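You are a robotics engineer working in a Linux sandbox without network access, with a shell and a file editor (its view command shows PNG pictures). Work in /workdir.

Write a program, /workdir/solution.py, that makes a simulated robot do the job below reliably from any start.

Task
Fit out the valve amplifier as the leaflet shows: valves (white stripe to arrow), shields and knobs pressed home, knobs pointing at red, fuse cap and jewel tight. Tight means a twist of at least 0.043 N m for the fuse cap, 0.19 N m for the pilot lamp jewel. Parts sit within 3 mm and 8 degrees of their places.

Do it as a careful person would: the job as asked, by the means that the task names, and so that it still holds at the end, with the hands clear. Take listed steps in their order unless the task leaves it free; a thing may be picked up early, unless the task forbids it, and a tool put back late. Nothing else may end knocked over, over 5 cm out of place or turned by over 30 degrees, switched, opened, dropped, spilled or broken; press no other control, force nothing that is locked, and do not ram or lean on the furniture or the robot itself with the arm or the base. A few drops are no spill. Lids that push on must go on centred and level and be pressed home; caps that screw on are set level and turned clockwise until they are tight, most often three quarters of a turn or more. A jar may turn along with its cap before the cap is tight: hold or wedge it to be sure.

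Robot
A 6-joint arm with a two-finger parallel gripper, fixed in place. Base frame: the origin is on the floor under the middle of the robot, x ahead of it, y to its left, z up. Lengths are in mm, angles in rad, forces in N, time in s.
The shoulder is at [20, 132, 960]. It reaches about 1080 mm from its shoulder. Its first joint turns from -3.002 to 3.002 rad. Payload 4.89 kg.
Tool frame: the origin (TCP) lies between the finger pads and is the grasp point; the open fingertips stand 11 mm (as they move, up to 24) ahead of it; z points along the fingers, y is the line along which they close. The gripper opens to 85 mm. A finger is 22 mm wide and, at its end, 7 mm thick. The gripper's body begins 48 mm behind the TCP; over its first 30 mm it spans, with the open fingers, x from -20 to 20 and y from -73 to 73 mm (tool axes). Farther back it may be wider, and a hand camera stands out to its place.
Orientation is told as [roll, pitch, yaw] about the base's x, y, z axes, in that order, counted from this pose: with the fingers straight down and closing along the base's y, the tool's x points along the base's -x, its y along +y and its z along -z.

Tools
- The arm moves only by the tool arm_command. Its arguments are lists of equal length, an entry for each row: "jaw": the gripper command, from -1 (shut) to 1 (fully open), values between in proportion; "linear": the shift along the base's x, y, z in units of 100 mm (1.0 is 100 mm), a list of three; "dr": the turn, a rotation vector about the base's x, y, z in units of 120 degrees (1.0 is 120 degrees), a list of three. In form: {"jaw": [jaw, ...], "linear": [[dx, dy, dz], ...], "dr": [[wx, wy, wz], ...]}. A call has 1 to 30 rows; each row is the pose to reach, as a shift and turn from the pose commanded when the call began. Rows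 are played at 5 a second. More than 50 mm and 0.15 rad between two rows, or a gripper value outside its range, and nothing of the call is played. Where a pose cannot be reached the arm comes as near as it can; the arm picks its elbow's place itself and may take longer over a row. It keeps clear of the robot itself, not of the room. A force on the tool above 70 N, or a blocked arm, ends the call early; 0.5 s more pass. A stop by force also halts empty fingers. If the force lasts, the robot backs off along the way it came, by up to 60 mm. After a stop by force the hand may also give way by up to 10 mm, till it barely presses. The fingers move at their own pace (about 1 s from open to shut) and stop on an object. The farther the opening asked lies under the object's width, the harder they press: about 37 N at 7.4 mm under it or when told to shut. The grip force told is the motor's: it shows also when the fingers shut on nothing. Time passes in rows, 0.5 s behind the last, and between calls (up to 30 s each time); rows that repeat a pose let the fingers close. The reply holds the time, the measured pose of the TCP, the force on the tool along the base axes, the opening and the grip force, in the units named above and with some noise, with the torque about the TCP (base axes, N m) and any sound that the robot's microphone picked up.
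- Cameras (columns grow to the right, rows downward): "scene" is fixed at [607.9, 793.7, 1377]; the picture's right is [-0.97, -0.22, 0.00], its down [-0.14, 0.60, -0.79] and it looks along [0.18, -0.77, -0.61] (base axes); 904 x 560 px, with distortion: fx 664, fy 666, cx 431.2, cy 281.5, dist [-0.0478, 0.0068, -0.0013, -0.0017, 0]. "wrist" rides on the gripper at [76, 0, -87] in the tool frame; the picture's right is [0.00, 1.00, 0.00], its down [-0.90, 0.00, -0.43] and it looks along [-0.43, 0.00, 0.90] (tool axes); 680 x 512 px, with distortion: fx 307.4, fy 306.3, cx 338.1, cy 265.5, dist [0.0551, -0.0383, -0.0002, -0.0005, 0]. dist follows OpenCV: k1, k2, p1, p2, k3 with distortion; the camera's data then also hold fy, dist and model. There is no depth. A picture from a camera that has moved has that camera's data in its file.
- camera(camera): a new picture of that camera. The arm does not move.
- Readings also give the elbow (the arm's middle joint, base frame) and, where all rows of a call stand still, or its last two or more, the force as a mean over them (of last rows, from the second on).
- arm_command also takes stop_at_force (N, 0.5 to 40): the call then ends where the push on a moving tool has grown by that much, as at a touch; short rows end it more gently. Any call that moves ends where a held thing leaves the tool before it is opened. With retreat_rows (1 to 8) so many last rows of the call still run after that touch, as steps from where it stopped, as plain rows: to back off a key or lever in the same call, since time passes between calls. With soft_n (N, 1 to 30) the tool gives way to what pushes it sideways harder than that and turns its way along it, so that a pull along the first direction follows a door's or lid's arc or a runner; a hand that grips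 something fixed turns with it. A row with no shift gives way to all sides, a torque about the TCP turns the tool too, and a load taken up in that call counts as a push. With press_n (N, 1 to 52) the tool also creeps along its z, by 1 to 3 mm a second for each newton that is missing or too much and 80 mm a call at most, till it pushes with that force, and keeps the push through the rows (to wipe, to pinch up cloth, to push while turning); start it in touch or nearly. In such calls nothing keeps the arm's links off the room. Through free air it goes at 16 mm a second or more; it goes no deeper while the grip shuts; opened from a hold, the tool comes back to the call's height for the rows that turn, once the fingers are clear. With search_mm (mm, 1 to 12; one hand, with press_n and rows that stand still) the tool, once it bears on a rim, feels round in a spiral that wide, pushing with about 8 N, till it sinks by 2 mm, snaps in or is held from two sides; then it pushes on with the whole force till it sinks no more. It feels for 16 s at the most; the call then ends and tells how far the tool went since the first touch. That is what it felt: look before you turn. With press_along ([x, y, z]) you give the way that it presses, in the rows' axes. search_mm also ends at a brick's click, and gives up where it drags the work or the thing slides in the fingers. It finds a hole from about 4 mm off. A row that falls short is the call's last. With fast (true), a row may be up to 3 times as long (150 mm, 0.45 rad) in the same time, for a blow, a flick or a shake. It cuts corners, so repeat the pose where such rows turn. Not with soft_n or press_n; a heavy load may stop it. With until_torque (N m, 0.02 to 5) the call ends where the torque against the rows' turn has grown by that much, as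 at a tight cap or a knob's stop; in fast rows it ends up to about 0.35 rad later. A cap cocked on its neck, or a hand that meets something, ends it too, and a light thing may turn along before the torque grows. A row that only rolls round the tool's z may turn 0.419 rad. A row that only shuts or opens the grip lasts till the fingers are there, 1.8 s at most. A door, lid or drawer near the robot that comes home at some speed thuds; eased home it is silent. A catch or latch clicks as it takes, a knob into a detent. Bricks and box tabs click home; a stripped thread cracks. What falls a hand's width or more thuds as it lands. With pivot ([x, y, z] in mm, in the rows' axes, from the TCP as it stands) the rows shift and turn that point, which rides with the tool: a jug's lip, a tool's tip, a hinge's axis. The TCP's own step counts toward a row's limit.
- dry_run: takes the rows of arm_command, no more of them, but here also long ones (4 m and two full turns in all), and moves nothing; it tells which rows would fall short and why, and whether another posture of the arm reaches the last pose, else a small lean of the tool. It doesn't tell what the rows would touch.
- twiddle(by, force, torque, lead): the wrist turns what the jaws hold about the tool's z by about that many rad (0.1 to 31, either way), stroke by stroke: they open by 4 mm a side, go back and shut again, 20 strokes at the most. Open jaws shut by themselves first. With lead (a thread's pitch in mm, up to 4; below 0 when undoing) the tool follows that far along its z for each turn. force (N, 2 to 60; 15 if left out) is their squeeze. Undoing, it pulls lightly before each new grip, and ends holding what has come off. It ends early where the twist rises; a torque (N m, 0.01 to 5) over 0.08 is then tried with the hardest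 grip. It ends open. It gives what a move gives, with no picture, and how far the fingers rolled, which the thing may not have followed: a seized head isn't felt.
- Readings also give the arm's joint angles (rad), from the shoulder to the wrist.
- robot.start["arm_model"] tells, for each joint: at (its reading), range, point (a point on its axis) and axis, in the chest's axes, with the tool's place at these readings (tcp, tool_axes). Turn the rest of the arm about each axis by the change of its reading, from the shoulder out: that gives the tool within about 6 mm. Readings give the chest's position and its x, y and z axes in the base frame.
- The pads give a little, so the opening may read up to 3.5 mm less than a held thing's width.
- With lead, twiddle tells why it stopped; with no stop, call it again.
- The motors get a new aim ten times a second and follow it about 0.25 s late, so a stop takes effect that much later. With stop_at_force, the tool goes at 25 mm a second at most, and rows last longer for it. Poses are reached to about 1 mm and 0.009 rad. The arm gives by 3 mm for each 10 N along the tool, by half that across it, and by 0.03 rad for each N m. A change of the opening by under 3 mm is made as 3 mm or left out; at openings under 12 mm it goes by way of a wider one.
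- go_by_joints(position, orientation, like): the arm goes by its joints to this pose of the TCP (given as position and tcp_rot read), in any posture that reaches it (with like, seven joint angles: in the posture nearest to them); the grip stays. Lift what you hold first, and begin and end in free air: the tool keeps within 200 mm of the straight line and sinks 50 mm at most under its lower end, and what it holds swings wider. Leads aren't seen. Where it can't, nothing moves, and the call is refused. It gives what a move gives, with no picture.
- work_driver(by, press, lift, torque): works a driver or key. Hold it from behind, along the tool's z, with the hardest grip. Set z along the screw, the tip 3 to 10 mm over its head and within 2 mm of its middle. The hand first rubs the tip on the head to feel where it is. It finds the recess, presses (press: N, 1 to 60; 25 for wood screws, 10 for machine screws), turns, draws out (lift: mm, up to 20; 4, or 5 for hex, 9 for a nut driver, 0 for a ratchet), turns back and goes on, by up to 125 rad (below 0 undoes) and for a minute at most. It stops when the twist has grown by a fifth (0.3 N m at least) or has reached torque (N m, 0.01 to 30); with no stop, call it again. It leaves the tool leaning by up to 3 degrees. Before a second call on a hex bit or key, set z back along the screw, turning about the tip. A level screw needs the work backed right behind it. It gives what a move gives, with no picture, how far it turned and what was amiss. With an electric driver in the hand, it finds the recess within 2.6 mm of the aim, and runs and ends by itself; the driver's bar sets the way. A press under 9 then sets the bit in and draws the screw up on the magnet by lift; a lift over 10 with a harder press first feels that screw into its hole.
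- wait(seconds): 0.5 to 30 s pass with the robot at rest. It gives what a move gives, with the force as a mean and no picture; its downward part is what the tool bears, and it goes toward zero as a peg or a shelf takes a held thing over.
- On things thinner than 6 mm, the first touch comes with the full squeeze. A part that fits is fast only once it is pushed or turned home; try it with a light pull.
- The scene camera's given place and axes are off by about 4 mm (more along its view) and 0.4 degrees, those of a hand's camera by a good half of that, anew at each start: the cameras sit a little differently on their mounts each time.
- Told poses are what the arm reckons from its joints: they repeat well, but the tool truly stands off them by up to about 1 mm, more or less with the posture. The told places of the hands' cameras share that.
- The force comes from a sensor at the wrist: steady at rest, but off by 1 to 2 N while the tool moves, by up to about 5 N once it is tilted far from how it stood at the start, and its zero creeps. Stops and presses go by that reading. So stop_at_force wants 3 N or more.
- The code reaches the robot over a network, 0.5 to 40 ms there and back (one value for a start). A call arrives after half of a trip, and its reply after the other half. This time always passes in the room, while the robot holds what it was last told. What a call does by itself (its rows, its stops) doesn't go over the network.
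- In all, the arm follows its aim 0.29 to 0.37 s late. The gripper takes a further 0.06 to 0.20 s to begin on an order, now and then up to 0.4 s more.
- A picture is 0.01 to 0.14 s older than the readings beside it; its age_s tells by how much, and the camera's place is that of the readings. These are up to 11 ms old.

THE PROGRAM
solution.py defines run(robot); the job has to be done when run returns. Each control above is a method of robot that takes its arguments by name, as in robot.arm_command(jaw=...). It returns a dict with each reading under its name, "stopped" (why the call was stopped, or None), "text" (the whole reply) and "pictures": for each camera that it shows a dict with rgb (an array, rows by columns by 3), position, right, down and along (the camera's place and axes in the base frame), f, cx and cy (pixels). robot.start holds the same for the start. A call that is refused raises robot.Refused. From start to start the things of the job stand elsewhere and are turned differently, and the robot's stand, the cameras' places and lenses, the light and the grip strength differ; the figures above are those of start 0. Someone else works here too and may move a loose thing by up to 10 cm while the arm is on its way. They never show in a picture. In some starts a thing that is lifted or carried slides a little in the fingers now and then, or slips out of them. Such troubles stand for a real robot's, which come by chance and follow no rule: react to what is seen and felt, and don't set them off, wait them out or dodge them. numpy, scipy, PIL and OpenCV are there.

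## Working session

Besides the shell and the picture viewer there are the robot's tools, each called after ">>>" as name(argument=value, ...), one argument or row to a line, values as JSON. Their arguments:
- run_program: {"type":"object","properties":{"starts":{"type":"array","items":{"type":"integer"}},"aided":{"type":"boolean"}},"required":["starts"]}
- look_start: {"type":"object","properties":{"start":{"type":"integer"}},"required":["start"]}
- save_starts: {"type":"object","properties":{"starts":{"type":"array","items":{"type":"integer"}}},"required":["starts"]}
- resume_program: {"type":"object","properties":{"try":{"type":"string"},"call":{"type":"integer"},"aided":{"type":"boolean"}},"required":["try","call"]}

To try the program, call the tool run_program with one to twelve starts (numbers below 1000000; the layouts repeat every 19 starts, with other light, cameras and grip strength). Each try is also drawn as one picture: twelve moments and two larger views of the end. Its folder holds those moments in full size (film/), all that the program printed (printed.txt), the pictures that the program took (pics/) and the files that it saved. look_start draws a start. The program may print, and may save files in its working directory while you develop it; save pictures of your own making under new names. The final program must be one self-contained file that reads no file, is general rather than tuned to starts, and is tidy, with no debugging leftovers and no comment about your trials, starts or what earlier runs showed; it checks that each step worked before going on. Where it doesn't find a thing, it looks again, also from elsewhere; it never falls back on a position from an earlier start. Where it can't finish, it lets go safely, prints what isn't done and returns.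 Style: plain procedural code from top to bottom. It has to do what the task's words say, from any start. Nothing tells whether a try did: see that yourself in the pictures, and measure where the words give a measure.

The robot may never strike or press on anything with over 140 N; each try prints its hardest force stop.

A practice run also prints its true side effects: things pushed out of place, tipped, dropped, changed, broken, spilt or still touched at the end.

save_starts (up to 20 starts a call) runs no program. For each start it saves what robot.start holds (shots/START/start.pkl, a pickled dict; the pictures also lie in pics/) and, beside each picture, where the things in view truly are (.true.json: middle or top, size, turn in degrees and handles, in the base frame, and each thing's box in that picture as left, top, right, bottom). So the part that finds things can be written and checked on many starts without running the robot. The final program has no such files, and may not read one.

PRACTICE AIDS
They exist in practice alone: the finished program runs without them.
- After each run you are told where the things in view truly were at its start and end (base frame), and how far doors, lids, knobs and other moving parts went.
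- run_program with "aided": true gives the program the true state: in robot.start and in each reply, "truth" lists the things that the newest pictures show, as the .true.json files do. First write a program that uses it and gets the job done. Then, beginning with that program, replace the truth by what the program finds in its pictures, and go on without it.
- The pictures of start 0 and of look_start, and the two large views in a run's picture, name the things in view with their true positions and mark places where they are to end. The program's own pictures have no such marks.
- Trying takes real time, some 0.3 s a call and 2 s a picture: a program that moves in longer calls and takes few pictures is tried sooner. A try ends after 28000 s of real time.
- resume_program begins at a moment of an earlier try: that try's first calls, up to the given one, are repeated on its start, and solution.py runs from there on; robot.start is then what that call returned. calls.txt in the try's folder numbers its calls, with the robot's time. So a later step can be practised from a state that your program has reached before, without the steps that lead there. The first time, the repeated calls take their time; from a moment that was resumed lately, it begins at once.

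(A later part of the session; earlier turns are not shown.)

```bash
cd /workdir && cat src/f_finding.py src/g_looking.py
```

```text
# ---------------------------------------------------------------- finding the loose things

CELL = 2.5
BENCH_SHEET = sheet(350, 540, CELL) - (90, 0, 0)


def bench_frame(job):
    """On the bench under the middle of the chassis, with x across the chassis and away from the robot."""
    across = job.chassis[:3, 1] * np.sign(job.chassis[:3, 1] @ outward(job.chassis[:3, 3]))
    return shift(*job.chassis[:2, 3], BENCH) @ turn(0, 0, heading(across))


def seen_as(views, marks, points):
    """Whether each point falls on marked pixels in any of the views that look down on it steeply."""
    return np.any([np.logical_and(*sampled(view, np.uint8(mark), points)) & (unit(view.pose[:3, 3] - points)[..., 2] > 0.72)
                   for view, mark in zip(views, marks)], axis=0)


def map_mat(job, views):
    """Notes how far the mat reaches, be it bare or under the things on it."""
    grid = placed(job.bench, BENCH_SHEET)
    bare = ndimage.binary_opening(seen_as(views, [likeness(tints(view), MAT) > 0.7 for view in views], grid), iterations=2)
    near = ndimage.distance_transform_edt(~bare & (floor_under(job, grid) == BENCH), CELL) < 40
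    job.mat |= ndimage.distance_transform_edt(near, CELL) > 42


def map_clutter(job, views):
    """Notes points on whatever else stands on the mat or behind it. Once all the parts are found, that is scenery."""
    things, clouds = known_things(job), []
    plain = [(likeness(tints(view), MAT) > 0.2) | ndimage.binary_dilation(backdrop(view, things)[0] != MAT, iterations=9)
             for view in views]
    behind_edge = np.cumsum(job.mat, axis=1)[::2, ::2] > 8
    for height, cells in ((8, 1), (40, 4), (75, 4)):
        grid = placed(raised(job.bench, height), BENCH_SHEET[::2, ::2])
        taken = behind_edge & seen_as(views, [~mark for mark in plain], grid) & ~seen_as(views, plain, grid)
        taken = ndimage.binary_opening(taken, np.ones((cells, cells)))
        clouds.append(grid[taken & ~ndimage.binary_erosion(taken, iterations=3)])
        if not job.scenery.any() and all_found(job):
            job.scenery[::2, ::2] = taken
            job.scenery = ndimage.binary_dilation(job.scenery, iterations=4)
    job.clutter = np.vstack(clouds)


def mat_margin(job, points):
    """How far inside the mat's edge the points lie."""
    cells = (placed(inverse(job.bench), points) - BENCH_SHEET[0, 0]) / CELL
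    return ndimage.map_coordinates(ndimage.distance_transform_edt(job.mat, CELL), (cells[:, 1], cells[:, 0]), order=0)


def promising_spots(job, views, kind, stance):
    """Where, off the deck, the first piece of a thing of this kind seems to be, were it resting that way."""
    things, (material, corners), grid = known_things(job), pieces_of(kind, stance)[0], placed(job.bench, BENCH_SHEET)
    floors = floor_under(job, grid)
    for floor in np.unique(floors):
        grid[floors == floor, 2] = placed(resting(kind, stance, floor), corners.mean(0))[2]
    votes, voters = np.zeros(floors.shape, np.float32), 0.3
    for view in views:
        unexplained = 1 - likeness(tints(view), backdrop(view, things)[0])
        gain, in_sight = sampled(view, likeness(tints(view), MATERIAL_NUMBER[material]) * unexplained, grid)
        votes, voters = votes + gain * in_sight, voters + in_sight
    size = min(np.ptp(corners[:, 1]), 40) / CELL
    votes = ndimage.gaussian_filter(votes / voters, size / 4) - 0.8 * ndimage.gaussian_filter(votes / voters, size)
    votes *= job.mat & (floors != DECK)
    peaks = (votes == ndimage.maximum_filter(votes, int(size) + 3)) & (votes > 0.04) & ~job.scenery
    return grid[peaks][np.argsort(-votes[peaks])[:7]]


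def likely_things(job, views, kind):
    """Things of this kind that the views may show besides those that are known."""
    things, found = known_things(job), []
    for ways in stances(kind, kind in VALVES or kind in job.lost):
        corners, spots = pieces_of(kind, ways[0])[0][1], list(promising_spots(job, views, kind, ways[0]))
        if kind in VALVES and stands(ways[0]):
            spots += block_holes(job)
        for spot in spots:
            floor = floor_under(job, spot)
            starts = [resting(kind, shift(*spot) @ way @ shift(*-corners.mean(0)), floor) for way in ways]
            patches = cut_outs(views, things, kind, starts[0], 150 if kind == "valve block" else 15 if stands(ways[0]) else 75)
            start = max(starts, key=lambda pose: evidence(patches, kind, pose))
            if kind == "valve block":
                start = max((start @ shift(x, 0, 0) for x in range(-140, 141, 20)), key=lambda pose: evidence(patches, kind, pose))
            patches = cut_outs(views, things, kind, start, 20)
            pose = match(patches, kind, start, floor, finest=0.1)
            colour, body, rim = agreement(patches, kind, pose)
            found.append(Record(kind=kind, pose=pose, floor=floor, views=views, evidence=evidence(patches, kind, pose),
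                                trust=np.sqrt(colour * body) * rim * plausibility(job, kind, pose, floor)))
    return [thing for thing in found if thing.trust > 0.25]


def plausibility(job, kind, pose, floor):
    """From 0 to 1, how likely a thing is to rest like this: on the mat, outside the others, leaning only on them."""
    middle = corners_of(kind).mean(0)
    core, shell = (placed(pose, middle + (corners_of(kind) - middle) * size) for size in (0.65, 1.4))
    if mat_margin(job, core).mean() < 4 or not stands(pose) and (core[:, 2] < floor_under(job, core)).any():
        return 0
    if 1e-4 < length(swing(pose[:3, 2])) < 0.25:
        return 0
    if leans(kind, pose):
        return 0.9 if (np.maximum(shell[:, 2], floor) < floor_under(job, shell)).any() and floor == BENCH else 0.45
    return 1 if floor == BENCH or stands(pose) and floor < DECK else 0.6


def best_stance(job, part):
    """Of the ways in which a part may rest where it is, the one that suits its views best."""
    middle = shift(0, 0, KINDS[part.kind].outline[-1][0] / 2)
    patches, spot = cut_outs(part.views, known_things(job, part), part.kind, part.pose, 30), (part.pose @ middle)[:3, 3]
    ends = [turn(0, 0, heading(part.pose[:, 2]) + half_turn) for half_turn in (0, np.pi)]
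    poses = [match(patches, part.kind, shift(*spot) @ end @ ways[0] @ inverse(middle), part.floor)
             for end in ends for ways in stances(part.kind, True)]
    return max(poses + [part.pose], key=lambda pose: evidence(patches, part.kind, pose) * plausibility(job, part.kind, pose, part.floor) ** 0.5)


def block_holes(job):
    return [placed(block.pose, (x, 0, 0)) for block in job.blocks if block.kind == "valve block" for x in BLOCK_HOLES]


def overlap(one, other):
    """Whether two things would stand in each other's room."""
    axes, radii = [], 0
    for thing in (one, other):
        corners = corners_of(thing.kind)
        axes.append(placed(thing.pose, lattice(0, 0, np.linspace(0, corners[:, 2].max(), 8)))[:, :2])
        radii += corners[:, 0].max()
    return length(axes[0][:, None] - axes[1]).min() < 0.7 * radii


def missing(job, kind):
    """How many things of this kind have still to be found."""
    wanted = max(sum(step[0] == kind for step in STEPS), 1)
    return wanted - sum(known == kind for known, _ in known_things(job))


def all_found(job):
    return not any(missing(job, kind) for kind in PIECES)


def find_things(job, views):
    """Adds what the views show to the known things, the big ones first."""
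    for kinds in (("valve block",), ("fuse block",), ("shield",), VALVES, ("knob", "jewel", "fuse cap"), {"fuse"} & set(job.lost)):
        found = [thing for kind in kinds if missing(job, kind) for thing in likely_things(job, views, kind)]
        rivals = []
        for thing in sorted(found, key=lambda thing: -thing.evidence * thing.trust ** 0.5):
            if not any(overlap(thing, other) for other in rivals + job.loose * (thing.kind in KINDS)):
                rivals.append(thing)
        for thing in sorted(rivals, key=lambda thing: -thing.trust):
            if missing(job, thing.kind):
                (job.loose if thing.kind in KINDS else job.blocks).append(thing)
    for block in job.blocks:
        if block.kind == "fuse block" and missing(job, "fuse"):
            job.loose.append(Record(kind="fuse", pose=resting("fuse", block.pose, block.pose[2, 3]), floor=block.pose[2, 3], views=views))


def changed(job, old, new):
    """The new view with, at each pixel from 0 to 1, how clearly the deck differs from the old one, taken from the same place."""
    warp = new.matrix @ job.chassis[:, [0, 1, 3]] @ inverse(old.matrix @ job.clear_deck.chassis[:, [0, 1, 3]])
    earlier = cv2.warpPerspective(old.rgb, warp, old.hidden.shape[::-1], borderMode=cv2.BORDER_REPLICATE)
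    ratio = np.log((cv2.GaussianBlur(new.rgb, (0, 0), 1.2) + 10) / (cv2.GaussianBlur(earlier, (0, 0), 1.2) + 10))
    change = np.clip(np.abs(ratio - np.median(ratio[~new.hidden], axis=0)).max(-1) * 5 - 0.8, 0, 1)
    hidden = np.uint8(new.hidden)
    for kind, place in job.fitted[job.clear_deck.fitted:]:
        paint(hidden, pixels(new, placed(job.chassis, round_points(KINDS[kind].outline) + place)), 1)
    return Record(pose=new.pose, matrix=new.matrix, hidden=ndimage.binary_dilation(hidden, iterations=4),
                  change=cv2.GaussianBlur(ndimage.grey_closing(ndimage.grey_opening(change, 3), 5), (0, 0), 1.5))


def search_deck(job, views):
    """Adds the part that was lost last to the loose ones if it lies on the deck; else keeps the views to compare later ones with."""
    if job.lost and job.clear_deck and length(difference(job.clear_deck.chassis, job.chassis)[:3]) < 5:
        kind, changes = job.lost[-1], [changed(job, *pair) for pair in zip(job.clear_deck.views, views)]
        skin = round_points([(-PINS, 9), (-0.1, 9)] * (kind in VALVES) + KINDS[kind].outline)
        middle = skin.mean(0)

        def share(points):
            values, in_sight = np.swapaxes([sampled(view, view.change, points) for view in changes], 0, 1)
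            return (values * in_sight).sum(0) / (in_sight.sum(0) + 0.3)

        def cover(centred):
            points = placed(centred, 0.9 * (skin - middle))
            return (share(points[None]) * (points[:, 2] > DECK)).mean()

        poses = []
        for ways in stances(kind, kind in VALVES + ("shield", "fuse")):
            grid = placed(job.chassis, sheet(190, 105, CELL)) + UP * placed(resting(kind, ways[0], 0), middle)[2]
            spot = grid.reshape(-1, 3)[np.argmax(ndimage.gaussian_filter(share(grid), skin[:, 0].max() / 2 / CELL))]
            tip = 0 if stands(ways[0]) else 0.15
            poses.append(best_pose(cover, max((shift(*spot) @ way for way in ways), key=cover), (5, 5, 5, tip, tip, 0.15), 0.05))
        best = max(poses, key=cover)
        job.debug = cover(best), best @ shift(*-middle)
        if cover(best) > 0.5:
            job.loose.append(Record(kind=kind, pose=best @ shift(*-middle), floor=DECK, views=views))
            return
    job.clear_deck = Record(views=views, chassis=job.chassis, fitted=len(job.fitted))


STRIPE_ANGLES = wrapped(np.radians(np.arange(0, 360, 2)))


def stripe_signs(views, things, pose):
    """For every second degree round a valve's base, how clearly the stripe shows there, and how well it is seen."""
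    points = placed(pose @ turn(0, 0, -np.pi / 2), [ring(15.9, height, 180) for height in np.linspace(2, 16, 12)])
    normals = unit(points[0] - points[0].mean(0))
    signs, weights = np.zeros(180), np.zeros(180)
    for view in views:
        light, in_sight = sampled(view, np.log(view.rgb[..., 1:].mean(-1) + 10), points)
        covered, _ = sampled(view, np.uint8(backdrop(view, things, placed(pose, (0, 0, 9)))[1]), points)
        ridge = np.minimum(light - np.roll(light, 6, 1), light - np.roll(light, -6, 1)).reshape(4, 3, 180).mean(1)
        sight = view.pose[:3, 3] - points[6]
        square_on = np.einsum("ij,ij->i", normals, unit(sight - np.outer(sight @ pose[:3, 2], pose[:3, 2])))
        size = np.einsum("ij,ij->i", normals, sight) / length(sight) ** 3 * view.lens[0, 0] ** 2
        weight = size * (square_on > 0.6) * (in_sight & (covered == 0)).all(0)
        signs, weights = signs + weight * (ridge.min(0) + ridge.mean(0)) / 2, weights + weight
    return signs / (weights + 0.1), weights


# ---------------------------------------------------------------- looking round

# Where the hand stops to look: x, y and z in the bench frame, its roll and its outward lean.
BENCH_STOPS = ((-260, 260, 260, 0, 0), (-340, 0, 200, 0, 0.3), (-260, -260, 260, 0, 0),
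               (-90, -260, 260, 0, 0), (-90, 0, 260, 0, 0), (-90, 260, 260, 0, 0))
DECK_STOPS = ((-40, 60, 200, -2, 0), (-40, 40, 180, -1, 0), (-60, 0, 180, 0, 0), (-40, -40, 180, 1, 0), (-40, -60, 200, 2, 0))


def look_from(job, stops, offset=(0, 0, 0)):
    views = []
    for *place, roll, lean in stops:
        tool = job.bench @ shift(*np.add(place, offset)) @ turn(0, 0, roll) @ turn(0, -lean, 0) @ FINGERS_DOWN
        out = outward(tool[:3, 3])
        travel(job, within_reach(shift(*out * min(850 - out @ (tool[:3, 3] - FIRST_JOINT), 0)) @ tool), 85)
        views.append(take_picture(job))
    return views


def find_chassis(job):
    """Finds the chassis, first with the fixed camera, else from high over the bench. Gives the views from all stops."""
    for bearing in (None, 0, 0.6, -0.6):
        if bearing is not None:
            travel(job, turn(0, 0, bearing) @ shift(600, 0, 1100) @ FINGERS_DOWN, 85)
        for camera in ("scene",) if bearing is None else ("wrist", "scene"):
            pose = spot_chassis(take_picture(job, camera))
            if pose is not None:
                job.chassis = pose
                job.bench, (job.mat, job.scenery) = bench_frame(job), np.zeros((2, *BENCH_SHEET.shape[:2]), bool)
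                views = look_from(job, BENCH_STOPS)
                if locate_chassis(job, views, (28, 8)) >= 6:
                    views += look_from(job, DECK_STOPS)
                    return views if locate_chassis(job, views, (8, 3, 3), True) >= 12 else None
    return None


def survey(job):
    """Finds everything on the bench afresh, and again from elsewhere if some is missing. Tells whether the chassis is there."""
    for _ in range(2):
        views = None
        if job.bench is not None:
            job.surveys += 1
            views = look_from(job, BENCH_STOPS, (30 * np.cos(2.4 * job.surveys), 60 * np.sin(2.4 * job.surveys), 0))
            views += look_from(job, DECK_STOPS)
            if locate_chassis(job, views, (16, 3)) < 6:
                views = None
        views = views or find_chassis(job)
        if not views:
            return False
        job.blocks, job.loose, job.in_doubt = [], [], False
        views, deck_views = views[:len(BENCH_STOPS)], views[len(BENCH_STOPS):]
        search_deck(job, deck_views)
        map_mat(job, views)
        find_things(job, views)
        map_clutter(job, views)
        if all_found(job):
            break
        job.lost += [kind for kind in KINDS if missing(job, kind)]
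    for part in job.loose:
        if part.kind in VALVES and stands(part.pose):
            part.pose = part.pose @ turn(0, 0, stripe_angle(job, part, part.pose, views, 180) or 0)
    return True


def look_at(job, point, bearing, offset):
    """A picture of a point from that far short of right above it, looking along the bearing as nearly as there is room."""
    points = obstacles(job)
    tools = [within_reach(shift(*point) @ turn(0, 0, bearing + off) @ shift(CAMERA_OUT - offset, 0, height) @ FINGERS_DOWN)
             for height in (90, 110, 130, 155, 180) for off in (0, 0.25, -0.25)]
    travel(job, next((tool for tool in tools if pose_cost(points, tool, 75, 0) < 5 and clearance(points, tool, 75) > 15), tools[-1]), 75)
    return take_picture(job)


def sighted(job, part, views):
    """The part's pose as the views show it, or None if the last of them doesn't show the part where it was."""
    things = known_things(job, part)
    pose = match(cut_outs(views, things, part.kind, part.pose, 12), part.kind, part.pose, part.floor, 1.5, 0.08)
    _, body, rim = agreement(cut_outs(views[-1:], things, part.kind, pose, 12), part.kind, pose)
    if body * rim < 0.2 or length(pose[:3, 3] - part.pose[:3, 3]) > (9 if stands(pose) else 18):
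        job.in_doubt = True
        return None
    return pose


def still_there(job, part):
    """Whether a new picture shows the part where it was. Of a fuse in its block, the block is the easier to see."""
    if part.kind == "fuse" and BENCH < part.floor < BLOCK_TOP:
        part = next(block for block in job.blocks if block.kind == "fuse block")
    return sighted(job, part, [take_picture(job)]) is not None


def look_closely(job, part):
    """Refines a part's pose from right above it. Tells whether the part is still there."""
    middle = placed(part.pose, corners_of(part.kind).mean(0))
    part.views = part.views + [look_at(job, middle, heading(outward(middle)), 0)]
    if not stands(part.pose):
        part.pose = best_stance(job, part)
    pose = sighted(job, part, part.views)
    if pose is not None:
        part.pose = pose
    return pose is not None


def stripe_angle(job, part, pose, views, within):
    """How far, within so many degrees, the stripe stands round from where the pose has it. None if it doesn't show."""
    signs, _ = stripe_signs(views, known_things(job, part), pose)
    signs[np.abs(STRIPE_ANGLES) > np.radians(within)] = 0
    if signs.max() < 0.2:
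        return None
    peak = STRIPE_ANGLES[np.argmax(signs)]
    offsets = wrapped(STRIPE_ANGLES - peak)
    return peak + np.average(offsets, weights=np.maximum(signs - signs.max() / 3, 0) * (np.abs(offsets) < 0.25))


def find_stripe(job, part):
    """Looks at a standing valve from the sides where its stripe most likely is, till the stripe is seen face on."""
    views, untried = list(part.views), np.ones(len(STRIPE_ANGLES))
    for _ in range(9):
        signs, weights = stripe_signs(views, known_things(job, part), part.pose)
        unseen = ndimage.gaussian_filter1d(np.exp(-3 * weights), 12, mode="wrap")
        side = STRIPE_ANGLES[np.argmax(untried * (np.clip(signs, 0.12, 0.4) + 0.1 * unseen + signs / 100))]
        untried *= np.minimum(np.abs(wrapped(STRIPE_ANGLES - side)) / 0.7, 1)
        pose = part.pose @ turn(0, 0, side)
        views.append(look_at(job, placed(pose, (0, 0, 30)), heading(pose[:, 1]), 106))
        seen = sighted(job, part, views[-1:])
        if seen is None:
            return False
        across = unit(np.cross(UP, (pose - views[-1].pose)[:3, 3]))
        angle = stripe_angle(job, part, shift(*across * (across @ (seen - pose)[:3, 3])) @ pose, views[-1:], 32)
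        if angle is not None:
            part.pose = pose @ turn(0, 0, angle)
            return True
    return False
```

```bash
cd /workdir && cat src/s_skills.py src/t_chassis.py src/u_run.py
```

```text
# ---------------------------------------------------------------- taking and letting go

def holds(job, part):
    return -4.5 < job.reply["opening"] - KINDS[part.kind].width < 4.5


def take(job, part, grasp):
    """Looks at the part once more from just above, and picks it up."""
    shape = KINDS[part.kind]
    above = max(shape.outline[-1][0] - shape.low + 10, 45)
    if travel(job, backed_off(part.pose @ grasp, above), shape.width + OPEN_BY) and still_there(job, part):
        tool = part.pose @ grasp
        move(job, within_reach(backed_off(tool, above - 5)))
        play(job, [within_reach(pose) for pose in line(job.aim, tool, 10)] + [tool], stop_at_force=8)
        if length(difference(job.aim, tool)[:3]) < 3:
            set_fingers(job, 0)
            if holds(job, part):
                part.grasp, job.held = grasp, part
                job.loose = [other for other in job.loose if other is not part]
                move(job, raised(job.aim, 22), step=8)
                return holds(job, part)
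            set_fingers(job, shape.width + OPEN_BY)
        move(job, within_reach(backed_off(job.aim, above)))
    job.in_doubt = True
    return False


def let_go(job):
    """Opens the fingers a little and draws them up off the part."""
    part, job.held = job.held, None
    shape = KINDS[part.kind]
    part.pose = measured(job) @ inverse(part.grasp)
    set_fingers(job, shape.width + 9)
    clear = backed_off(job.aim, shape.outline[-1][0] - shape.low + 8)
    play(job, [within_reach(pose) for pose in line(job.aim, clear, 15)])


def height_over(job, goal):
    """How far the foot of the part in the hand is above its goal."""
    return (measured(job) @ inverse(job.held.grasp))[2, 3] - goal[2, 3]


def press(job, force, rows, **options):
    """Bears down with that force. Unless it searches, the hand also gives way to what pushes it sideways."""
    eased = job.aim if options else shift(*0.18 * felt(job)[:2], 0) @ job.aim
    play(job, [eased] * rows, press_n=force, press_along=[0, 0, -1], **options)


def feel_into(job, goal, entry, search=4):
    """Lowers the part in the hand onto its goal till it bears, and feels for the hole if it stands too high."""
    tool = goal @ job.held.grasp
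    above = raised(tool, job.aim[2, 3] - tool[2, 3] - 2)
    move(job, within_reach(above))
    play(job, [within_reach(pose) for pose in line(above, tool, 4)] + [raised(tool, -1)] * 2, stop_at_force=5)
    if height_over(job, goal) > entry:
        for rows, options in ((8, {}), (5, {}), (6, {"search_mm": search}), (5, {})):
            if height_over(job, goal) > entry and holds(job, job.held):
                press(job, 10 if options else 7, rows, **options)
        press(job, 1, 4)
    return height_over(job, goal) <= entry and holds(job, job.held)


def carry(job, goal):
    """Brings the part in the hand over its goal. Tells whether it arrives there."""
    part = job.held
    return travel(job, raised(goal @ part.grasp, KINDS[part.kind].rise + 12)) and holds(job, part)


def resting_places(job, part, lying=False):
    """Where a part can be put: standing valves and the fuse in a free hole of their block, all else on free mat."""
    if part.kind == "fuse" and not lying:
        spots = [block.pose[:3, 3] for block in job.blocks if block.kind == "fuse block"]
    elif part.kind in VALVES and not lying:
        spots = [hole for hole in block_holes(job)
                 if all(other is part or length(other.pose[:3, 3] - hole) > 20 for other in job.loose)]
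    else:
        grid = placed(job.bench, BENCH_SHEET[::8, ::8]).reshape(-1, 3)
        room = cKDTree(obstacles(job, part)[:, :2]).query(grid[:, :2])[0] - 30 * lying
        x, y, _ = np.abs(placed(inverse(job.chassis), grid)).T - 30 * lying
        free = (mat_margin(job, grid) > 35 + 30 * lying) & (room > 30) & ((x > 230) | (y > 145))
        free &= ~in_the_way(job, grid, 50 + 30 * lying)
        awkward = np.abs(length((grid - FIRST_JOINT)[:, :2]) - 650) + length(grid - job.chassis[:3, 3]) / 2 - 4 * np.minimum(room, 80)
        spots = grid[free][np.argsort(awkward[free])[:12:4]]
    if lying:
        stance = turn(0, 0, heading(job.bench[:, 0])) @ turn(0, -LYING_TILT[part.kind], 0) @ shift(*-corners_of(part.kind).mean(0))
    else:
        stance = turn(0, 0, heading(job.chassis[:, 0]))
    return [resting(part.kind, shift(*spot) @ stance, spot[2]) for spot in spots]


def put_down(job, places):
    """Stands the part in the hand on the handiest of these places, and lets go of it."""
    part, points = job.held, obstacles(job)
    shape = KINDS[part.kind]
    options = [min(((pose_cost(points, place @ turn(0, 0, spin) @ part.grasp, shape.width + 9, shape.rise)
                     + abs(wrapped(spin)) * (part.kind == "knob"), place @ turn(0, 0, spin)) for spin in GRASP_TURNS),
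                   key=lambda option: option[0]) for place in places]
    for cost, goal in sorted(options, key=lambda option: option[0])[:2]:
        if holds(job, part) and cost < np.inf and carry(job, goal):
            if feel_into(job, goal, 7 if part.kind in VALVES + ("fuse",) else 30, 6):
                let_go(job)
                job.loose.append(Record(kind=part.kind, pose=goal, floor=floor_under(job, goal[:3, 3]), views=[]))
                return
    if holds(job, part):
        move(job, raised(job.aim, BENCH - job.aim[2, 3]), step=5, stop_at_force=4)
    let_go(job)
    job.in_doubt = True


def set_aside(job, part):
    """Puts a part where it is easy to take, standing if that can be done; failing that, a neighbour that is in the way."""
    for other in sorted(job.loose, key=lambda other: length(other.pose[:3, 3] - part.pose[:3, 3]))[:3]:
        if other is not part and not look_closely(job, other):
            return
        for lying in (False,) if stands(other.pose) else (False, True):
            places = [place for place in resting_places(job, other, lying)
                      if other is part or length((place - part.pose)[:3, 3]) > length((other.pose - part.pose)[:3, 3]) + 20]
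            plan = plan_grasp(job, other, places, False)
            if plan:
                take(job, other, plan.grasp)
                if job.held:
                    put_down(job, places)
                return
    job.in_doubt = True


# ---------------------------------------------------------------- fitting

def press_home(job, goal):
    """Presses the part in the hand down till it snaps in, or at least resists a light pull."""
    shape = KINDS[job.held.kind]
    for extra in (0, 8):
        if "snap" not in job.heard and (not extra or height_over(job, goal) <= shape.entry):
            press(job, shape.push + extra, 14)
            press(job, 1, 6)
    if "snap" in job.heard or height_over(job, goal) > 4:
        return "snap" in job.heard
    move(job, raised(job.aim, 1.5))
    fast = felt(job)[2] < -2.5
    press(job, shape.push, 14)
    press(job, 1, 6)
    return fast


def stroke_range(job, axis):
    """How far the hand may turn back and forth about an upright axis from where it is."""
    points, width, ends = obstacles(job, job.held), KINDS[job.held.kind].width + 9, []
    limit = max(pose_cost(points, job.aim, width, 0) + 1.5, 3)
    for sense in (1, -1):
        angle = 0.0
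        while abs(angle) < 1.0:
            cost = pose_cost(points, axis @ turn(0, 0, angle + 0.1 * sense) @ inverse(axis) @ job.aim, width, 0)
            if cost == np.inf or cost > limit and abs(angle) > 0.25:
                break
            angle += 0.1 * sense
        ends.append(angle)
    return ends


def screw_tight(job):
    """Seats the part in the hand on its thread and turns it clockwise, stroke by stroke, till it is tight."""
    press(job, 4, 6)
    press(job, 2, 4)
    kind, start = job.held.kind, job.aim
    axis, wide = shift(*(start @ inverse(job.held.grasp))[:3, 3]), KINDS[kind].width + 9
    back, forth = stroke_range(job, axis)
    arc = [axis @ turn(0, 0, angle) @ inverse(axis) @ start for angle in np.arange(back, forth - 0.01, -0.1)]
    at, turned, ease = int(round(back / 0.1)), 0.0, np.zeros(2)
    for _ in range(45):
        moved = shift(*ease, -min(turned / (2 * np.pi), 2))
        stroke = [moved @ pose for pose in arc]
        ease = ease + 0.05 * felt(job)[:2]
        whole = play(job, stroke[at:], until_torque=TIGHT[kind] / 2 + 0.17)
        if (not whole or twist(job, axis) > 0.07) and bears_twist(job, moved @ axis):
            return True
        turned, at, ease = turned - difference(stroke[at], job.aim)[5], 0, ease + 0.05 * felt(job)[:2]
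        way = stroke[int(np.argmin([length(difference(pose, job.aim)[3:]) for pose in stroke]))::-1]
        play(job, [job.aim] + way + way[-1:] * 2, [wide] * (len(way) + 2) + [0])
        if turned > 20 or not holds(job, job.held):
            break
    return False


def twist(job, axis):
    """The torque with which the part in the hand resists being turned clockwise about an upright axis."""
    return felt(job)[5] - np.cross((axis - job.aim)[:3, 3] / 1000, felt(job)[:3])[2]


def bears_twist(job, axis):
    """Leans on the part in the hand a little further. Tells whether it resists with more than it needs to be tight."""
    enough = TIGHT[job.held.kind] + 0.1
    for _ in range(3):
        move(job, axis @ turn(0, 0, -0.02 - TIGHT[job.held.kind] / 6) @ inverse(axis) @ job.aim)
        if twist(job, axis) > enough and move(job, job.aim) and twist(job, axis) > enough - 0.04:
            return True
    return False


def fit(job, part, plan):
    """One attempt to fetch a part and fit it. A part that doesn't go in is put down again."""
    shape, seat = KINDS[part.kind], inverse(job.chassis) @ plan.goal
    done = take(job, part, plan.grasp) and carry(job, plan.goal)
    if done:
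        locate_chassis(job, [take_picture(job)], (4,))
        goal, job.heard = job.chassis @ seat, ""
        done = feel_into(job, goal, shape.entry)
        if shape.push:
            done = holds(job, part) and press_home(job, goal)
        elif done and part.kind in TIGHT:
            done = screw_tight(job)
    if done:
        let_go(job)
    elif job.held:
        put_down(job, resting_places(job, part))
    return done


def plan_fit(job, part, place):
    if not stands(part.pose):
        return None
    return plan_grasp(job, part, [job.chassis @ shift(*place)], part.kind in KEYED)


def carry_out(job, kind, place):
    """Fits a part of this kind at its place, looking round and trying again where that is needed."""
    for attempt in range(10):
        if (job.in_doubt or all(part.kind != kind for part in job.loose)) and not survey(job):
            break
        plans = [(plan_fit(job, part, place), part) for part in job.loose if part.kind == kind]
        if not plans:
            continue
        _, part = sorted(plans, key=lambda pair: pair[0].cost if pair[0] else np.inf)[attempt // 3 % len(plans)]
        ready = look_closely(job, part) and (kind not in VALVES or stands(part.pose) and find_stripe(job, part))
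        if job.in_doubt:
            continue
        plan = plan_fit(job, part, place) if ready else None
        if plan is None:
            set_aside(job, part)
        elif fit(job, part, plan):
            job.fitted.append((kind, place))
            return True
    return False


# ---------------------------------------------------------------- bringing the chassis within reach

def all_in_reach(chassis, most):
    """Whether, with the chassis at this pose, the hand can get at every place in its turn at no more than this cost."""
    for number, (kind, place) in enumerate(STEPS):
        points = obstacles(Record(chassis=chassis, blocks=[], loose=[], fitted=STEPS[:number], clutter=np.zeros((0, 3))))
        rounds = ([grasp_pose(kind, about, tilt, True) for about in GRASP_TURNS] for tilt in UPRIGHT_TILTS)
        if not any(arrival_costs(points, kind, chassis @ shift(*place), grasps[9::18] if kind == "knob" else grasps).min() < most
                   for grasps in rounds):
            return False
    return True


def pull_needed(job):
    """How far the chassis has to come, transformers first, for the arm to reach all its places."""
    if job.chassis[:3, 1] @ outward(job.chassis[:3, 3]) > 0 or all_in_reach(job.chassis, 3.5):
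        return 0
    return next((distance for distance in range(5, 140, 5) if all_in_reach(job.chassis @ shift(0, distance, 0), 2.5)), 140) + 2


def in_the_way(job, points, margin):
    """Which points lie within the margin of where the chassis, or a block that it shoves along, has yet to go."""
    lanes = [(-180, 180, 0, 95 + job.pull)]
    for block in job.blocks:
        x, y, _ = placed(inverse(job.chassis) @ block.pose, corners_of(block.kind)).T
        shove = max((front - y.min() for left, right, back, front in lanes
                     if x.max() > left - 10 and x.min() < right + 10 and y.max() > back), default=0)
        if shove > 0:
            lanes.append((x.min(), x.max(), y.mean(), y.max() + shove))
    x, y, _ = placed(inverse(job.chassis), points).T
    return np.any([(x > left - margin) & (x < right + margin) & (y > back) & (y < front + margin)
                   for left, right, back, front in lanes], axis=0)


def must_go_first(job, part):
    """Whether the pull would run into a part on the mat, or leave no room to take it."""
    corners, after = placed(part.pose, corners_of(part.kind)), Record(**vars(job))
    after.chassis = job.chassis @ shift(0, job.pull + 8, 0)
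    if part.floor != BENCH or not in_the_way(job, corners, 60).any():
        return False
    return in_the_way(job, corners, 15).any() or not plan_grasp(after, part, resting_places(job, part, not stands(part.pose)), False)


def pull_chassis(job):
    """Takes the chassis by its small transformer and slides it towards the robot."""
    tool = min((job.chassis @ shift(-10, 68, 29) @ turn(0, 0, yaw) @ FINGERS_DOWN for yaw in (0, np.pi)),
               key=lambda pose: abs(arm_posture(pose).roll))
    if travel(job, within_reach(raised(tool, 60)), 70) and move(job, tool, step=10, stop_at_force=8):
        set_fingers(job, 0)
        if abs(job.reply["opening"] - 48) < 6:
            move(job, shift(*job.chassis[:3, 1] * (job.pull + 9)) @ tool, step=3)
            move(job, shift(*difference(job.aim, measured(job))[:3]) @ job.aim, step=3)
            job.chassis = shift(*difference(tool, measured(job))[:2], 0) @ job.chassis
        set_fingers(job, 70)
    move(job, within_reach(raised(job.aim, 60)), step=20)
    job.in_doubt = True


def bring_within_reach(job):
    """Draws the chassis nearer if the arm can't reach all its places, first clearing its way."""
    job.pull = pull_needed(job)
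    for _ in range(12):
        if not job.pull:
            break
        blocking = [part for part in job.loose if must_go_first(job, part)]
        tallest = max(blocking, key=lambda part: placed(part.pose, corners_of(part.kind))[:, 2].max(), default=None)
        if tallest is None:
            pull_chassis(job)
        elif look_closely(job, tallest):
            set_aside(job, tallest)
        if job.in_doubt:
            job.pull = pull_needed(job) if survey(job) else 0
    job.pull = 0


def push_chassis_back(job, home):
    """Slides the chassis back with both fingertips on its rear wall, if it stands far from where it was."""
    for _ in range(5):
        away = placed(inverse(job.chassis), home[:3, 3])
        if length(away) < 42 or away[1] > -20:
            break
        wall = job.chassis @ shift(-10, 95, -14) @ turn(0, 0, -np.pi / 2)
        before, touching, after = (wall @ shift(x - 14, 0, 0) @ turn(0, -0.35, 0) @ FINGERS_DOWN for x in (-10, 0, -away[1] - 5))
        if travel(job, raised(before, 40), 85) and move(job, before, step=10, stop_at_force=8):
            move(job, after, step=1)
            job.chassis = job.chassis @ shift(0, difference(touching, measured(job))[:3] @ job.chassis[:3, 1], 0)
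            move(job, shift(*job.chassis[:3, 1] * 30) @ job.aim, step=6)
    return length(job.chassis[:3, 3] - home[:3, 3]) < 50


# ---------------------------------------------------------------- the job

def run(robot):
    job = Record(robot=robot, reply=robot.start, width=85, held=None, heard="", tare=np.zeros(6), mount=np.zeros(6),
                 chassis=shift(2000, 0, DECK), bench=None, blocks=[], loose=[], fitted=[], clutter=np.zeros((0, 3)),
                 clear_deck=None, lost=[], surveys=0, in_doubt=True, pull=0)
    job.aim = measured(job)
    try:
        if survey(job):
            home = job.chassis
            bring_within_reach(job)
            for kind, place in STEPS:
                if not carry_out(job, kind, place):
                    break
            if not push_chassis_back(job, home):
                print("Not done: the chassis isn't back in its place.")
            travel(job, within_reach(job.bench @ shift(-260, 0, 260) @ FINGERS_DOWN), 85)
        else:
            print("The chassis can't be found.")
    except robot.Refused as refusal:
        print("The robot refused a move:", refusal)
        if job.held:
            put_down(job, [])
    for number, (kind, _) in enumerate(STEPS, 1):
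        if number > len(job.fitted):
            print(f"Not done: part {number} of {len(STEPS)}, a {kind}.")
```

```bash
cd /workdir && cat dev/build.sh dev/ed.py dev/spy.py dev/truthlib.py dev/lib.py dev/t33.py dev/f.sh dev/mk.py dev/x2.py dev/t18.py dev/sh.py dev/plan.py
```

```text
cd /workdir
if [ "$1" = final ]; then cat src/[a-y]_*.py > solution.py; else cat src/[a-y]_*.py dev/truthlib.py dev/spy.py $1 > solution.py; fi
python -m py_compile solution.py; rm -rf __pycache__; wc -l solution.py
import glob
def sub(a,b,f=None):
    fs=[f] if f else [g for g in sorted(glob.glob('/workdir/src/*.py')) if a in open(g).read()]
    assert len(fs)==1,(fs,a)
    s=open(fs[0]).read(); assert a in s,a; open(fs[0],'w').write(s.replace(a,b))
def fn(name,new):
    """replace a whole top-level function"""
    import re
    for g in sorted(glob.glob('/workdir/src/*.py')):
        s=open(g).read(); m=re.search(r'^def %s\(.*?(?=^\S|\Z)'%name,s,re.S|re.M)
        if m: open(g,'w').write(s[:m.start()]+(new.strip('\n')+'\n\n\n' if new else '')+s[m.end():]); return
    raise KeyError(name)


# ======== dev logging only
import pickle, time, inspect, traceback
np.set_printoptions(suppress=True,precision=1,linewidth=250)
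LOG=open('log.txt','w'); SPY=Record(n=0,truth=[],off=np.zeros(3),notes=[])
def log(*a): print(*a,file=LOG,flush=True)
def note(*a): log('NOTE',*a); SPY.notes.append(' '.join(map(str,a)))
def who(k=2): return '<'.join([f.function for f in inspect.stack(0)[2:8] if f.function not in ('wrapper','<listcomp>')][:k])
def brief(t): return f"{t['name']} {t['centre']} y{t['yaw']} t{t.get('tilt')}"
def versus(kind,P):
    c=placed(P,(0,2.7*(kind=='knob'),(KINDS[kind].outline[-1][0]-PINS*(kind in VALVES))/2)) if kind in KINDS else P[:3,3]-(0,0,9)
    T=[t for t in SPY.truth if TRUE_KIND.get(t['name'],t['name'])==kind]
    if not T: return None
    t=min(T,key=lambda t:length(c-t['centre']))
    return np.r_[t['centre']+SPY.off-c,np.degrees(wrapped(np.radians(t['yaw'])-heading(P[:,0])))*(kind in KEYED and P[2,2]>.99),t.get('tilt',0)-np.degrees(np.arccos(min(P[2,2],1)))]
def take_picture(job, camera="wrist"):
    r=job.robot.camera(camera=camera); tag={'look_from':'survey','still_there':'close','fit':'held','look_at':'at'}.get(who(1),camera)
    pic=dict(r['pictures'][camera]); pic['tool']=measured(job); pic['truth']=r.get('truth'); pic['opening']=job.reply['opening']
    pic['held']=(job.held.kind,job.held.grasp) if job.held else None; pic['mount']=job.mount; pic['known']=known_things(job); pic['fitted']=list(job.fitted); pic['bench']=job.bench
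    pic['rgb']=cv2.imencode('.png',pic['rgb'])[1]
    pickle.dump(pic,open(f's{SPY.n:03d}{tag}.pkl','wb')); log('PIC',SPY.n,tag); SPY.n+=1
    SPY.truth=(SPY.truth if tag=='survey' else [])+(r.get('truth') or [])
    if job.held:
        e=versus(job.held.kind,measured(job)@inverse(job.held.grasp)); log('INHAND',e)
        if e is not None and (length(e[:3])>3 or abs(e[3])>4 or abs(e[4])>3): note('inhand',job.held.kind,e,job.reply['t'])
    return view_of(job,r['pictures'][camera],camera)
_play=play
def play(job,poses,widths=None,**o):
    ok=_play(job,poses,widths,**o); r=job.reply
    skip=('t:','position','tcp_rot','force:','torque:','opening','gripper_force','joint','elbow','chest','mean force')
    e=difference(poses[-1],measured(job)); txt=' | '.join(l[:110] for l in r['text'].split('\n') if not l.startswith(skip))
    log(r['t'],who(),len(poses),{k:v for k,v in o.items() if k!='press_along'} or '',r['position'],'e',np.round(e[:3],1).tolist(),round(float(length(e[3:])),3),'F',r['force'],'Tz',r['torque'][2],'op',r['opening'],txt)
    if (not ok and not o) or any(w in txt for w in ('thud','crack','left the tool')): note(r['t'],who(),txt[:120])
    return ok
def spy(name,show):
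    f=globals()[name]
    def wrapper(*a,**k):
        t0=time.process_time()
        if name=='survey': SPY.truth=[]
        if name=='carry_out': log('=====',*a[1:])
        r=f(*a,**k); log('>>',name,'%.1fs'%(time.process_time()-t0),show(r,*a)); return r
    globals()[name]=wrapper
def tell(th): return f"{th.kind} {th.pose[:3,3]} t{np.degrees(np.arccos(min(th.pose[2,2],1))):.0f} err {versus(th.kind,th.pose)}"
def show_survey(r,job):
    T=[t for t in SPY.truth if t['name']=='amplifier chassis']
    if T: SPY.off=job.chassis[:3,3]-true_pose(T[-1])[:3,3]
    miss=[k for k in PIECES if missing(job,k)]
    if job.surveys or miss: note('survey',job.reply['t'],miss or '')
    for th in job.blocks+job.loose:
        e=versus(th.kind,th.pose)
        if e is not None and (length(e[:3])>5 or abs(e[4])>6): note('misplaced',tell(th))
    return f"{r} {job.chassis[:3,3]} off {SPY.off} mount {job.mount*[1,1,1,1e3,1e3,1e3]} clutter {len(job.clutter)}"+''.join(f"\n    {tell(th)} {getattr(th,'trust',0):.2f}" for th in job.blocks+job.loose)
spy('survey',show_survey)
spy('locate_chassis',lambda r,*a:r)
spy('look_closely',lambda r,job,p:(r or note('gone',p.kind,versus(p.kind,p.pose),job.reply['t']),tell(p)))
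spy('find_stripe',lambda r,job,p:(r or note('nostripe',job.reply['t']),tell(p)))
spy('pull_needed',lambda r,job:r and note('pull',r))
spy('set_aside',lambda r,job,p:note('aside',p.kind[:3],'DOUBT' if job.in_doubt else ''))
spy('fit',lambda r,job,p,plan:(r or note('FAILED',p.kind,job.reply['t']),'cost %.1f tilt %.0f'%(plan.cost,np.degrees(np.arccos(-plan.grasp[2,2])))))
spy('carry_out',lambda r,*a:r)
_run=run
def run(robot):
    try: _run(robot)
    except Exception: traceback.print_exc(file=LOG); print(traceback.format_exc()[-600:])
    print('; '.join(SPY.notes)[:900],'| cpu %.0f'%time.process_time())
spy('still_there',lambda r,job,p:(r or note('notthere',p.kind,versus(p.kind,p.pose),job.reply['t']),))
TRUE_KIND={'mains fuse':'fuse','preamp valve':'preamp valve','power valve':'power valve','rectifier valve':'rectifier valve','valve shield':'shield','fuse cap':'fuse cap','pilot lamp jewel':'jewel','pointer knob':'knob'}
def true_pose(t):
    k=TRUE_KIND.get(t['name']); c=np.array(t['centre'],float); yaw=np.radians(t.get('yaw',0))
    if t['name']=='amplifier chassis': return shift(c[0],c[1],DECK)@turn(0,0,yaw)
    if t['name']=='valve block': return shift(c[0],c[1],BLOCK_TOP)@turn(0,0,yaw)
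    if t['name']=='fuse block': return shift(c[0],c[1],BENCH+16)@turn(0,0,yaw)
    if k is None: return None
    top=KINDS[k].outline[-1][0]; mid=(top-PINS*(k in VALVES))/2
    return shift(*c)@turn(0,0,yaw)@turn(np.radians(t.get('tilt',0))*(t.get('tilt',0)>8),0,0)@shift(0,-2.7*(k=='knob'),-mid)
def true_world(job,T):
    job.loose=[]; job.block=job.fuse_block=None; job.clutter=np.zeros((0,3))
    for t in T:
        P=true_pose(t)
        if t['name']=='amplifier chassis': job.chassis=P
        elif t['name']=='valve block': job.block=P
        elif t['name']=='fuse block': job.fuse_block=P
        elif P is not None: job.loose.append(Record(kind=TRUE_KIND[t['name']],pose=P))
    job.loose=[p for p in job.loose if not any(k==p.kind and length(placed(job.chassis,pl)-p.pose[:3,3])<8 for k,pl in job.fitted)]
    if job.block is None:
        V=sorted([p.pose[:3,3] for p in job.loose if p.kind in VALVES and abs(p.pose[2,3]-760)<2 and p.pose[2,2]>.99 and p.kind=='power valve'],key=lambda v:v[1])
        if V: job.block=shift(V[0][0],V[0][1]+60,BLOCK_TOP)@turn(0,0,-np.pi/2)
import glob,json,pickle,sys,time
sys.path.insert(0,'/workdir/dev')
from mont import mont
for _f in sorted(glob.glob('/workdir/src/[a-y]_*.py'))+['/workdir/dev/truthlib.py']: exec(compile(open(_f).read(),_f,'exec'))
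np.set_printoptions(suppress=True,precision=2,linewidth=200)
def shot_truth(s):
    T=json.load(open(f'/workdir/shots/{s%19}/pics/000_scene.true.json')); return T['things'] if isinstance(T,dict) else T
def L(f): return pickle.load(open(f,'rb'))
def LP(f):
    p=L(f)
    if p['rgb'].ndim<3: p['rgb']=cv2.imdecode(p['rgb'],1)
    return p
def VW(job,f):
    p=LP(f); T=p['tool']
    job.reply=dict(position=T[:3,3],tcp_rot=Rotation.from_matrix((T@FINGERS_DOWN)[:3,:3]).as_euler('xyz'),opening=p['opening'])
    v=view_of(job,p,'scene' if 'scene' in f else 'wrist'); v.truth=p['truth']; v.tool=T; v.held=p['held']; v.file=f
    return v
RUNS={int(d.split('start')[1]):d for d in sorted(glob.glob('/workdir/runs/009_*')+glob.glob('/workdir/runs/010_*'))}
def overlay(v,kind,P,size=300,gamma=0.75,lines=True):
    pcs=in_painting_order(v,kind,P); a=np.vstack([p for _,p in pcs]); c=(a.min(0)+a.max(0))/2; k=size/(np.ptp(a,axis=0).max()*1.25+6)
    M=np.array([[k,0,size/2-k*c[0]],[0,k,size/2-k*c[1]]])
    im=np.uint8(255*(np.clip(cv2.warpAffine(v.rgb[...,::-1].copy(),M,(size,size),flags=cv2.INTER_CUBIC),0,255)/255)**gamma)
    for m,p in pcs if lines else []: cv2.polylines(im,[cv2.convexHull(np.int32(((p-c)*k+size/2)*16))],True,(0,255,255),1,cv2.LINE_AA,4)
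    return im
DBG=[]
def JOB(s):
    job=Record(fitted=[],lost=[],scenery=np.zeros(BENCH_SHEET.shape[:2],bool)); job.chassis,job.mount=L(RUNS[s]+'/cal.pkl'); job.bench=bench_frame(job)
    th=[Record(kind=k,pose=P,floor=f) for k,P,f in L(RUNS[s]+'/found.pkl')]; job.blocks=th[:2]; job.loose=th[2:]
    job.off=job.chassis[:3,3]-true_pose(shot_truth(s)[0])[:3,3]
    return job
import os
def JV(f):
    """job and view as they were when picture f was taken"""
    p=L(f); job=Record(mount=p['mount'],fitted=p['fitted'],bench=p['bench'],pull=0,lost=[],clear_deck=None,scenery=np.zeros(BENCH_SHEET.shape[:2],bool),clutter=np.zeros((0,3)),chassis=p['known'][0][1])
    th=[Record(kind=k,pose=P) for k,P in p['known'][1:len(p['known'])-len(p['fitted'])]]
    job.blocks=[t for t in th if t.kind not in KINDS]; job.loose=[t for t in th if t.kind in KINDS]
    for t in th: t.floor=BENCH if t.kind not in KINDS or not stands(t.pose) else float(floor_under(job,t.pose[:3,3]))
    return job,VW(job,f)
def surveys(d):
    """(job, six views) for each survey of a run"""
    fs=sorted(glob.glob(d+'/s[0-9]*.pkl')); i=0
    while i<len(fs):
        if 'survey' in fs[i]:
            n=11 if int(d.split('/')[-1][:3])>21 or 'scene' in fs[i-1] or 'wrist' in fs[i-1] else 9
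            if i+n>=len(fs): break
            job,_=JV(fs[i+n]); job.blocks=[]; job.loose=[]; job.mat=np.zeros(BENCH_SHEET.shape[:2],bool)
            yield job,[VW(job,f) for f in fs[i:i+n]]; i+=n
        else: i+=1
from lib import *
ims=[];lab=[]
for d,i,j,kinds in (('020_start38',1,2,['power valve']),('020_start38',0,2,['power valve']),('014_start33',1,2,['power valve']),('014_start37',0,-1,['power valve']),('020_start38',0,1,KINDS),('020_start56',0,1,KINDS),('020_start45',1,2,KINDS),('020_start43',0,1,['jewel'])):
    S=list(surveys('../runs/'+d)); D=lambda V:V[7:10] if len(V)==11 else V[6:]
    for k in kinds:
        job=S[j][0]; job.loose=[]; job.lost=[k]; job.clear_deck=Record(views=D(S[i][1]),chassis=S[i][0].chassis,fitted=len(S[i][0].fitted)); t0=time.time(); V=D(S[j][1]); search_deck(job,V)
        c,P=job.debug; print(d[-2:],k[:6],'%.2f'%c,end='; ')
        if len(kinds)==1:
            print(placed(P,(0,0,29.5 if k in VALVES else 8.5)),P[:3,2],[(t['centre'],t['tilt']) for t in V[0].truth if TRUE_KIND.get(t['name'])==k],time.time()-t0); ims+=[overlay(v,k,P,200) for v in V[:2]]
mont(ims,10,'../v/a.png')
f () 
{ 
    sed 's/the force on the tool changed by as much a/FORCE/; s/stopped in row/st/; s/mean force/mF/; s/, /,/g' runs/$1/log.txt | awk -v a=$2 -v b=$3 '{t=$1+0} t>0{on=(t>=a&&t<=b)} on' | grep -v '^>> locate' | cut -c1-${4:-175}
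}
from lib import *
# usage: mk.py pkl body.py -> x.py : a run() that restores the job as it was at that picture, then the body
p=L(sys.argv[1]); r=lambda a:'np.array(%s)'%np.round(a,6).tolist(); n=len(p['fitted']); th=p['known'][1:len(p['known'])-n]
s=f'''
def run(robot):
    job = Record(robot=robot, reply=robot.start, width=robot.start['opening'], held=None, heard="", tare=np.zeros(6), mount={r(p['mount'])},
        chassis={r(p['known'][0][1])}, bench={r(p['bench'])}, fitted=list(STEPS[:{n}]), clutter=np.zeros((0, 3)), surveys=0, in_doubt=False, pull=0, mat=np.zeros(BENCH_SHEET.shape[:2], bool))
    th=[Record(kind=k,pose=P,views=[]) for k,P in [{','.join('(%r,%s)'%(k,r(P)) for k,P in th)}]]
    job.blocks=[t for t in th if t.kind not in KINDS]; job.loose=[t for t in th if t.kind in KINDS]
    for t in th: t.floor=BENCH if t.kind not in KINDS or not stands(t.pose) else float(floor_under(job,t.pose[:3,3]))
    job.aim = measured(job); G={r(p['held'][1]) if p['held'] else None}
    def tr(name): return [(t['centre'],t['yaw'],t['tilt']) for t in robot.camera(camera='wrist')['truth'] if t['name']==name]
'''+''.join('    '+l for l in open(sys.argv[2]))
open('x.py','w').write(s)

def run(robot):
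    job = Record(robot=robot, reply=robot.start, width=85, held=None, heard="", mount=np.zeros(6),
                 chassis=shift(2000, 0, DECK), bench=None, blocks=[], loose=[], fitted=[], clutter=np.zeros((0, 3)),
                 surveys=0, in_doubt=True, pull=0)
    job.aim = measured(job); survey(job); rng=np.random.default_rng(int(job.chassis[0,3]*10))
    b=heading(job.bench[:,0])
    for p in sorted(job.loose,key=lambda p:p.pose[1,3]):
        look_at(job,placed(p.pose,corners_of(p.kind).mean(0)),b+rng.uniform(-.8,.8),0)
    log('DROPS',SPY.n)
    P=[p for p in job.loose if stands(p.pose)]; P=[p for p in P if p.kind not in VALVES]+[p for p in P if p.kind in VALVES][:2]
    for i,p in enumerate(P):
        place=(job.chassis@shift(rng.uniform(-150,150),rng.uniform(-50,20),65)) if rng.random()<.5 else shift(*rng.uniform(-40,40,2),0)@resting_places(job,Record(kind='power valve',pose=p.pose),True)[0]
        place=shift(*place[:2,3],DECK+65 if place[2,3]>DECK else BENCH+60)
        plan=plan_grasp(job,p,[raised(place,40)],False)
        if plan and take(job,p,plan.grasp):
            tool=raised(plan.goal,-40)@plan.grasp; ax=np.cross(outward(tool[:3,3]),UP)*rng.uniform(.3,.7)
            travel(job,within_reach(nudged(tool,np.r_[0,0,0,ax]))); job.held=None; set_fingers(job,70); move(job,within_reach(raised(job.aim,60)))
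    log('AFTER',SPY.n); SPY.truth=[]
    look_from(job,BENCH_STOPS); look_from(job,DECK_STOPS[1:4]); T={tuple(t['centre']):t for t in SPY.truth if t['name'] in TRUE_KIND}
    job.loose=[Record(kind='rectifier valve',pose=shift(*h)) for h in block_holes(job)]
    for c,t in sorted(T.items(),key=lambda i:i[0][1]):
        if t['tilt']>5 or c[2]>800:
            print(t['name'][-5:],c[2],t['tilt'],end='; ')
            for bb,off in ((b,0),(b+1.2,100),(b-1.2,100)): look_at(job,np.array(c,float),bb,off)
from lib import *
def report(tag,job,V):
    T=sum([v.truth or [] for v in V],[]); C=[t for t in T if t['name']=='amplifier chassis']
    off=job.chassis[:3,3]-true_pose(C[-1])[:3,3] if C else 0
    t0=time.time(); out=[]; job.mat=np.zeros(BENCH_SHEET.shape[:2],bool); job.blocks=[]; job.loose=[]; map_mat(job,V); find_things(job,V)
    for th in job.blocks+job.loose:
        if not hasattr(th,'trust'): continue
        kind,P,a=th.kind,th.pose,th.trust; nm=kind[:3]+kind[-1]
        c=placed(P,(0,2.7*(kind=='knob'),(KINDS[kind].outline[-1][0]-PINS*(kind in VALVES))/2)) if kind in KINDS else P[:3,3]
        t=min((t for t in T if TRUE_KIND.get(t['name'],t['name'])==kind),key=lambda t:length(c-t['centre']),default=dict(centre=c,tilt=0,yaw=0)); e=(c-off-t['centre'])[:2]
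        if a<.5 or length(e)>2.5 or P[2,2]<.999: out.append(nm+' %.2f'%a+('[%.1f,%.1f]'%tuple(e) if length(e)>2.5 else '')+(' t%d/%d'%(np.degrees(np.arccos(P[2,2])),t['tilt']) if P[2,2]<.999 or t['tilt']>3 else ''))
    print(tag,'%.0fs'%(time.time()-t0),[k for k in PIECES if missing(job,k)],' | '.join(out),flush=True)
if __name__=='__main__':
  for a in sys.argv[1:]:
    if a=='old':
        for s in RUNS:
            job=JOB(s); report(s,job,[VW(job,f) for f in sorted(glob.glob(RUNS[s]+'/s*survey.pkl'))][:6])
    else:
        for d in sorted(glob.glob('../runs/'+a+'*')):
            for i,(job,V) in zip(range(3),surveys(d)): report(d[8:]+'.%d'%i,job,V[:6])
from lib import *
# usage: sh.py out cols scale dir n n n ... : whole pictures with the known things outlined
ims=[];lab=[]
for a in sys.argv[3:]:
    if 'start' in a: d='../runs/'+a; continue
    f=glob.glob(d+'/s%03d*.pkl'%int(a))[0]; job,v=JV(f); im=np.uint8(255*(v.rgb[...,::-1]/255)**.8).copy()
    things=[(p.kind,p.pose) for p in job.loose]+([(v.held[0],v.tool@inverse(v.held[1]))] if v.held else [])
    for k,P in things:
        if (P[:3,3]-v.pose[:3,3])@v.pose[:3,2]>30:
            for m,p in in_painting_order(v,k,P): cv2.polylines(im,[cv2.convexHull(np.int32(p*16))],True,(0,255,255),1,cv2.LINE_AA,4)
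    ims.append(im); lab.append(d[-7:]+' '+a)
mont(ims,int(sys.argv[1]),'../v/a.png',float(sys.argv[2]),lab)
from lib import *
def draw(job,extra=(),k=1.0):
    im=np.zeros((int(700*k),int(1080*k),3),np.uint8)
    def px(P): q=(placed(inverse(job.bench),P)-BENCH_SHEET[0,0])[...,:2]*k; return np.int32(np.c_[1080*k-q[...,1],700*k-q[...,0]])
    for x,y in px(placed(job.bench,BENCH_SHEET[job.mat])): cv2.circle(im,(x,y),2,(40,70,40),-1)
    O=obstacles(job)
    for (x,y),z in zip(px(O),O[:,2]): cv2.circle(im,(x,y),1,(200,200,200),-1)
    for (x,y),z in zip(px(job.clutter),job.clutter[:,2]): cv2.circle(im,(x,y),1,(255,100,0) if z<760 else (0,200,255) if z<790 else (0,0,255),-1)
    for P in extra: cv2.circle(im,tuple(px(P[None,:3,3])[0]),5,(255,0,255),-1)
    return im
def J(d,n):
    job,V=list(surveys('../runs/'+d))[n]; map_mat(job,V[:6]); find_things(job,V[:6]); map_clutter(job,V[:6]); return job
```

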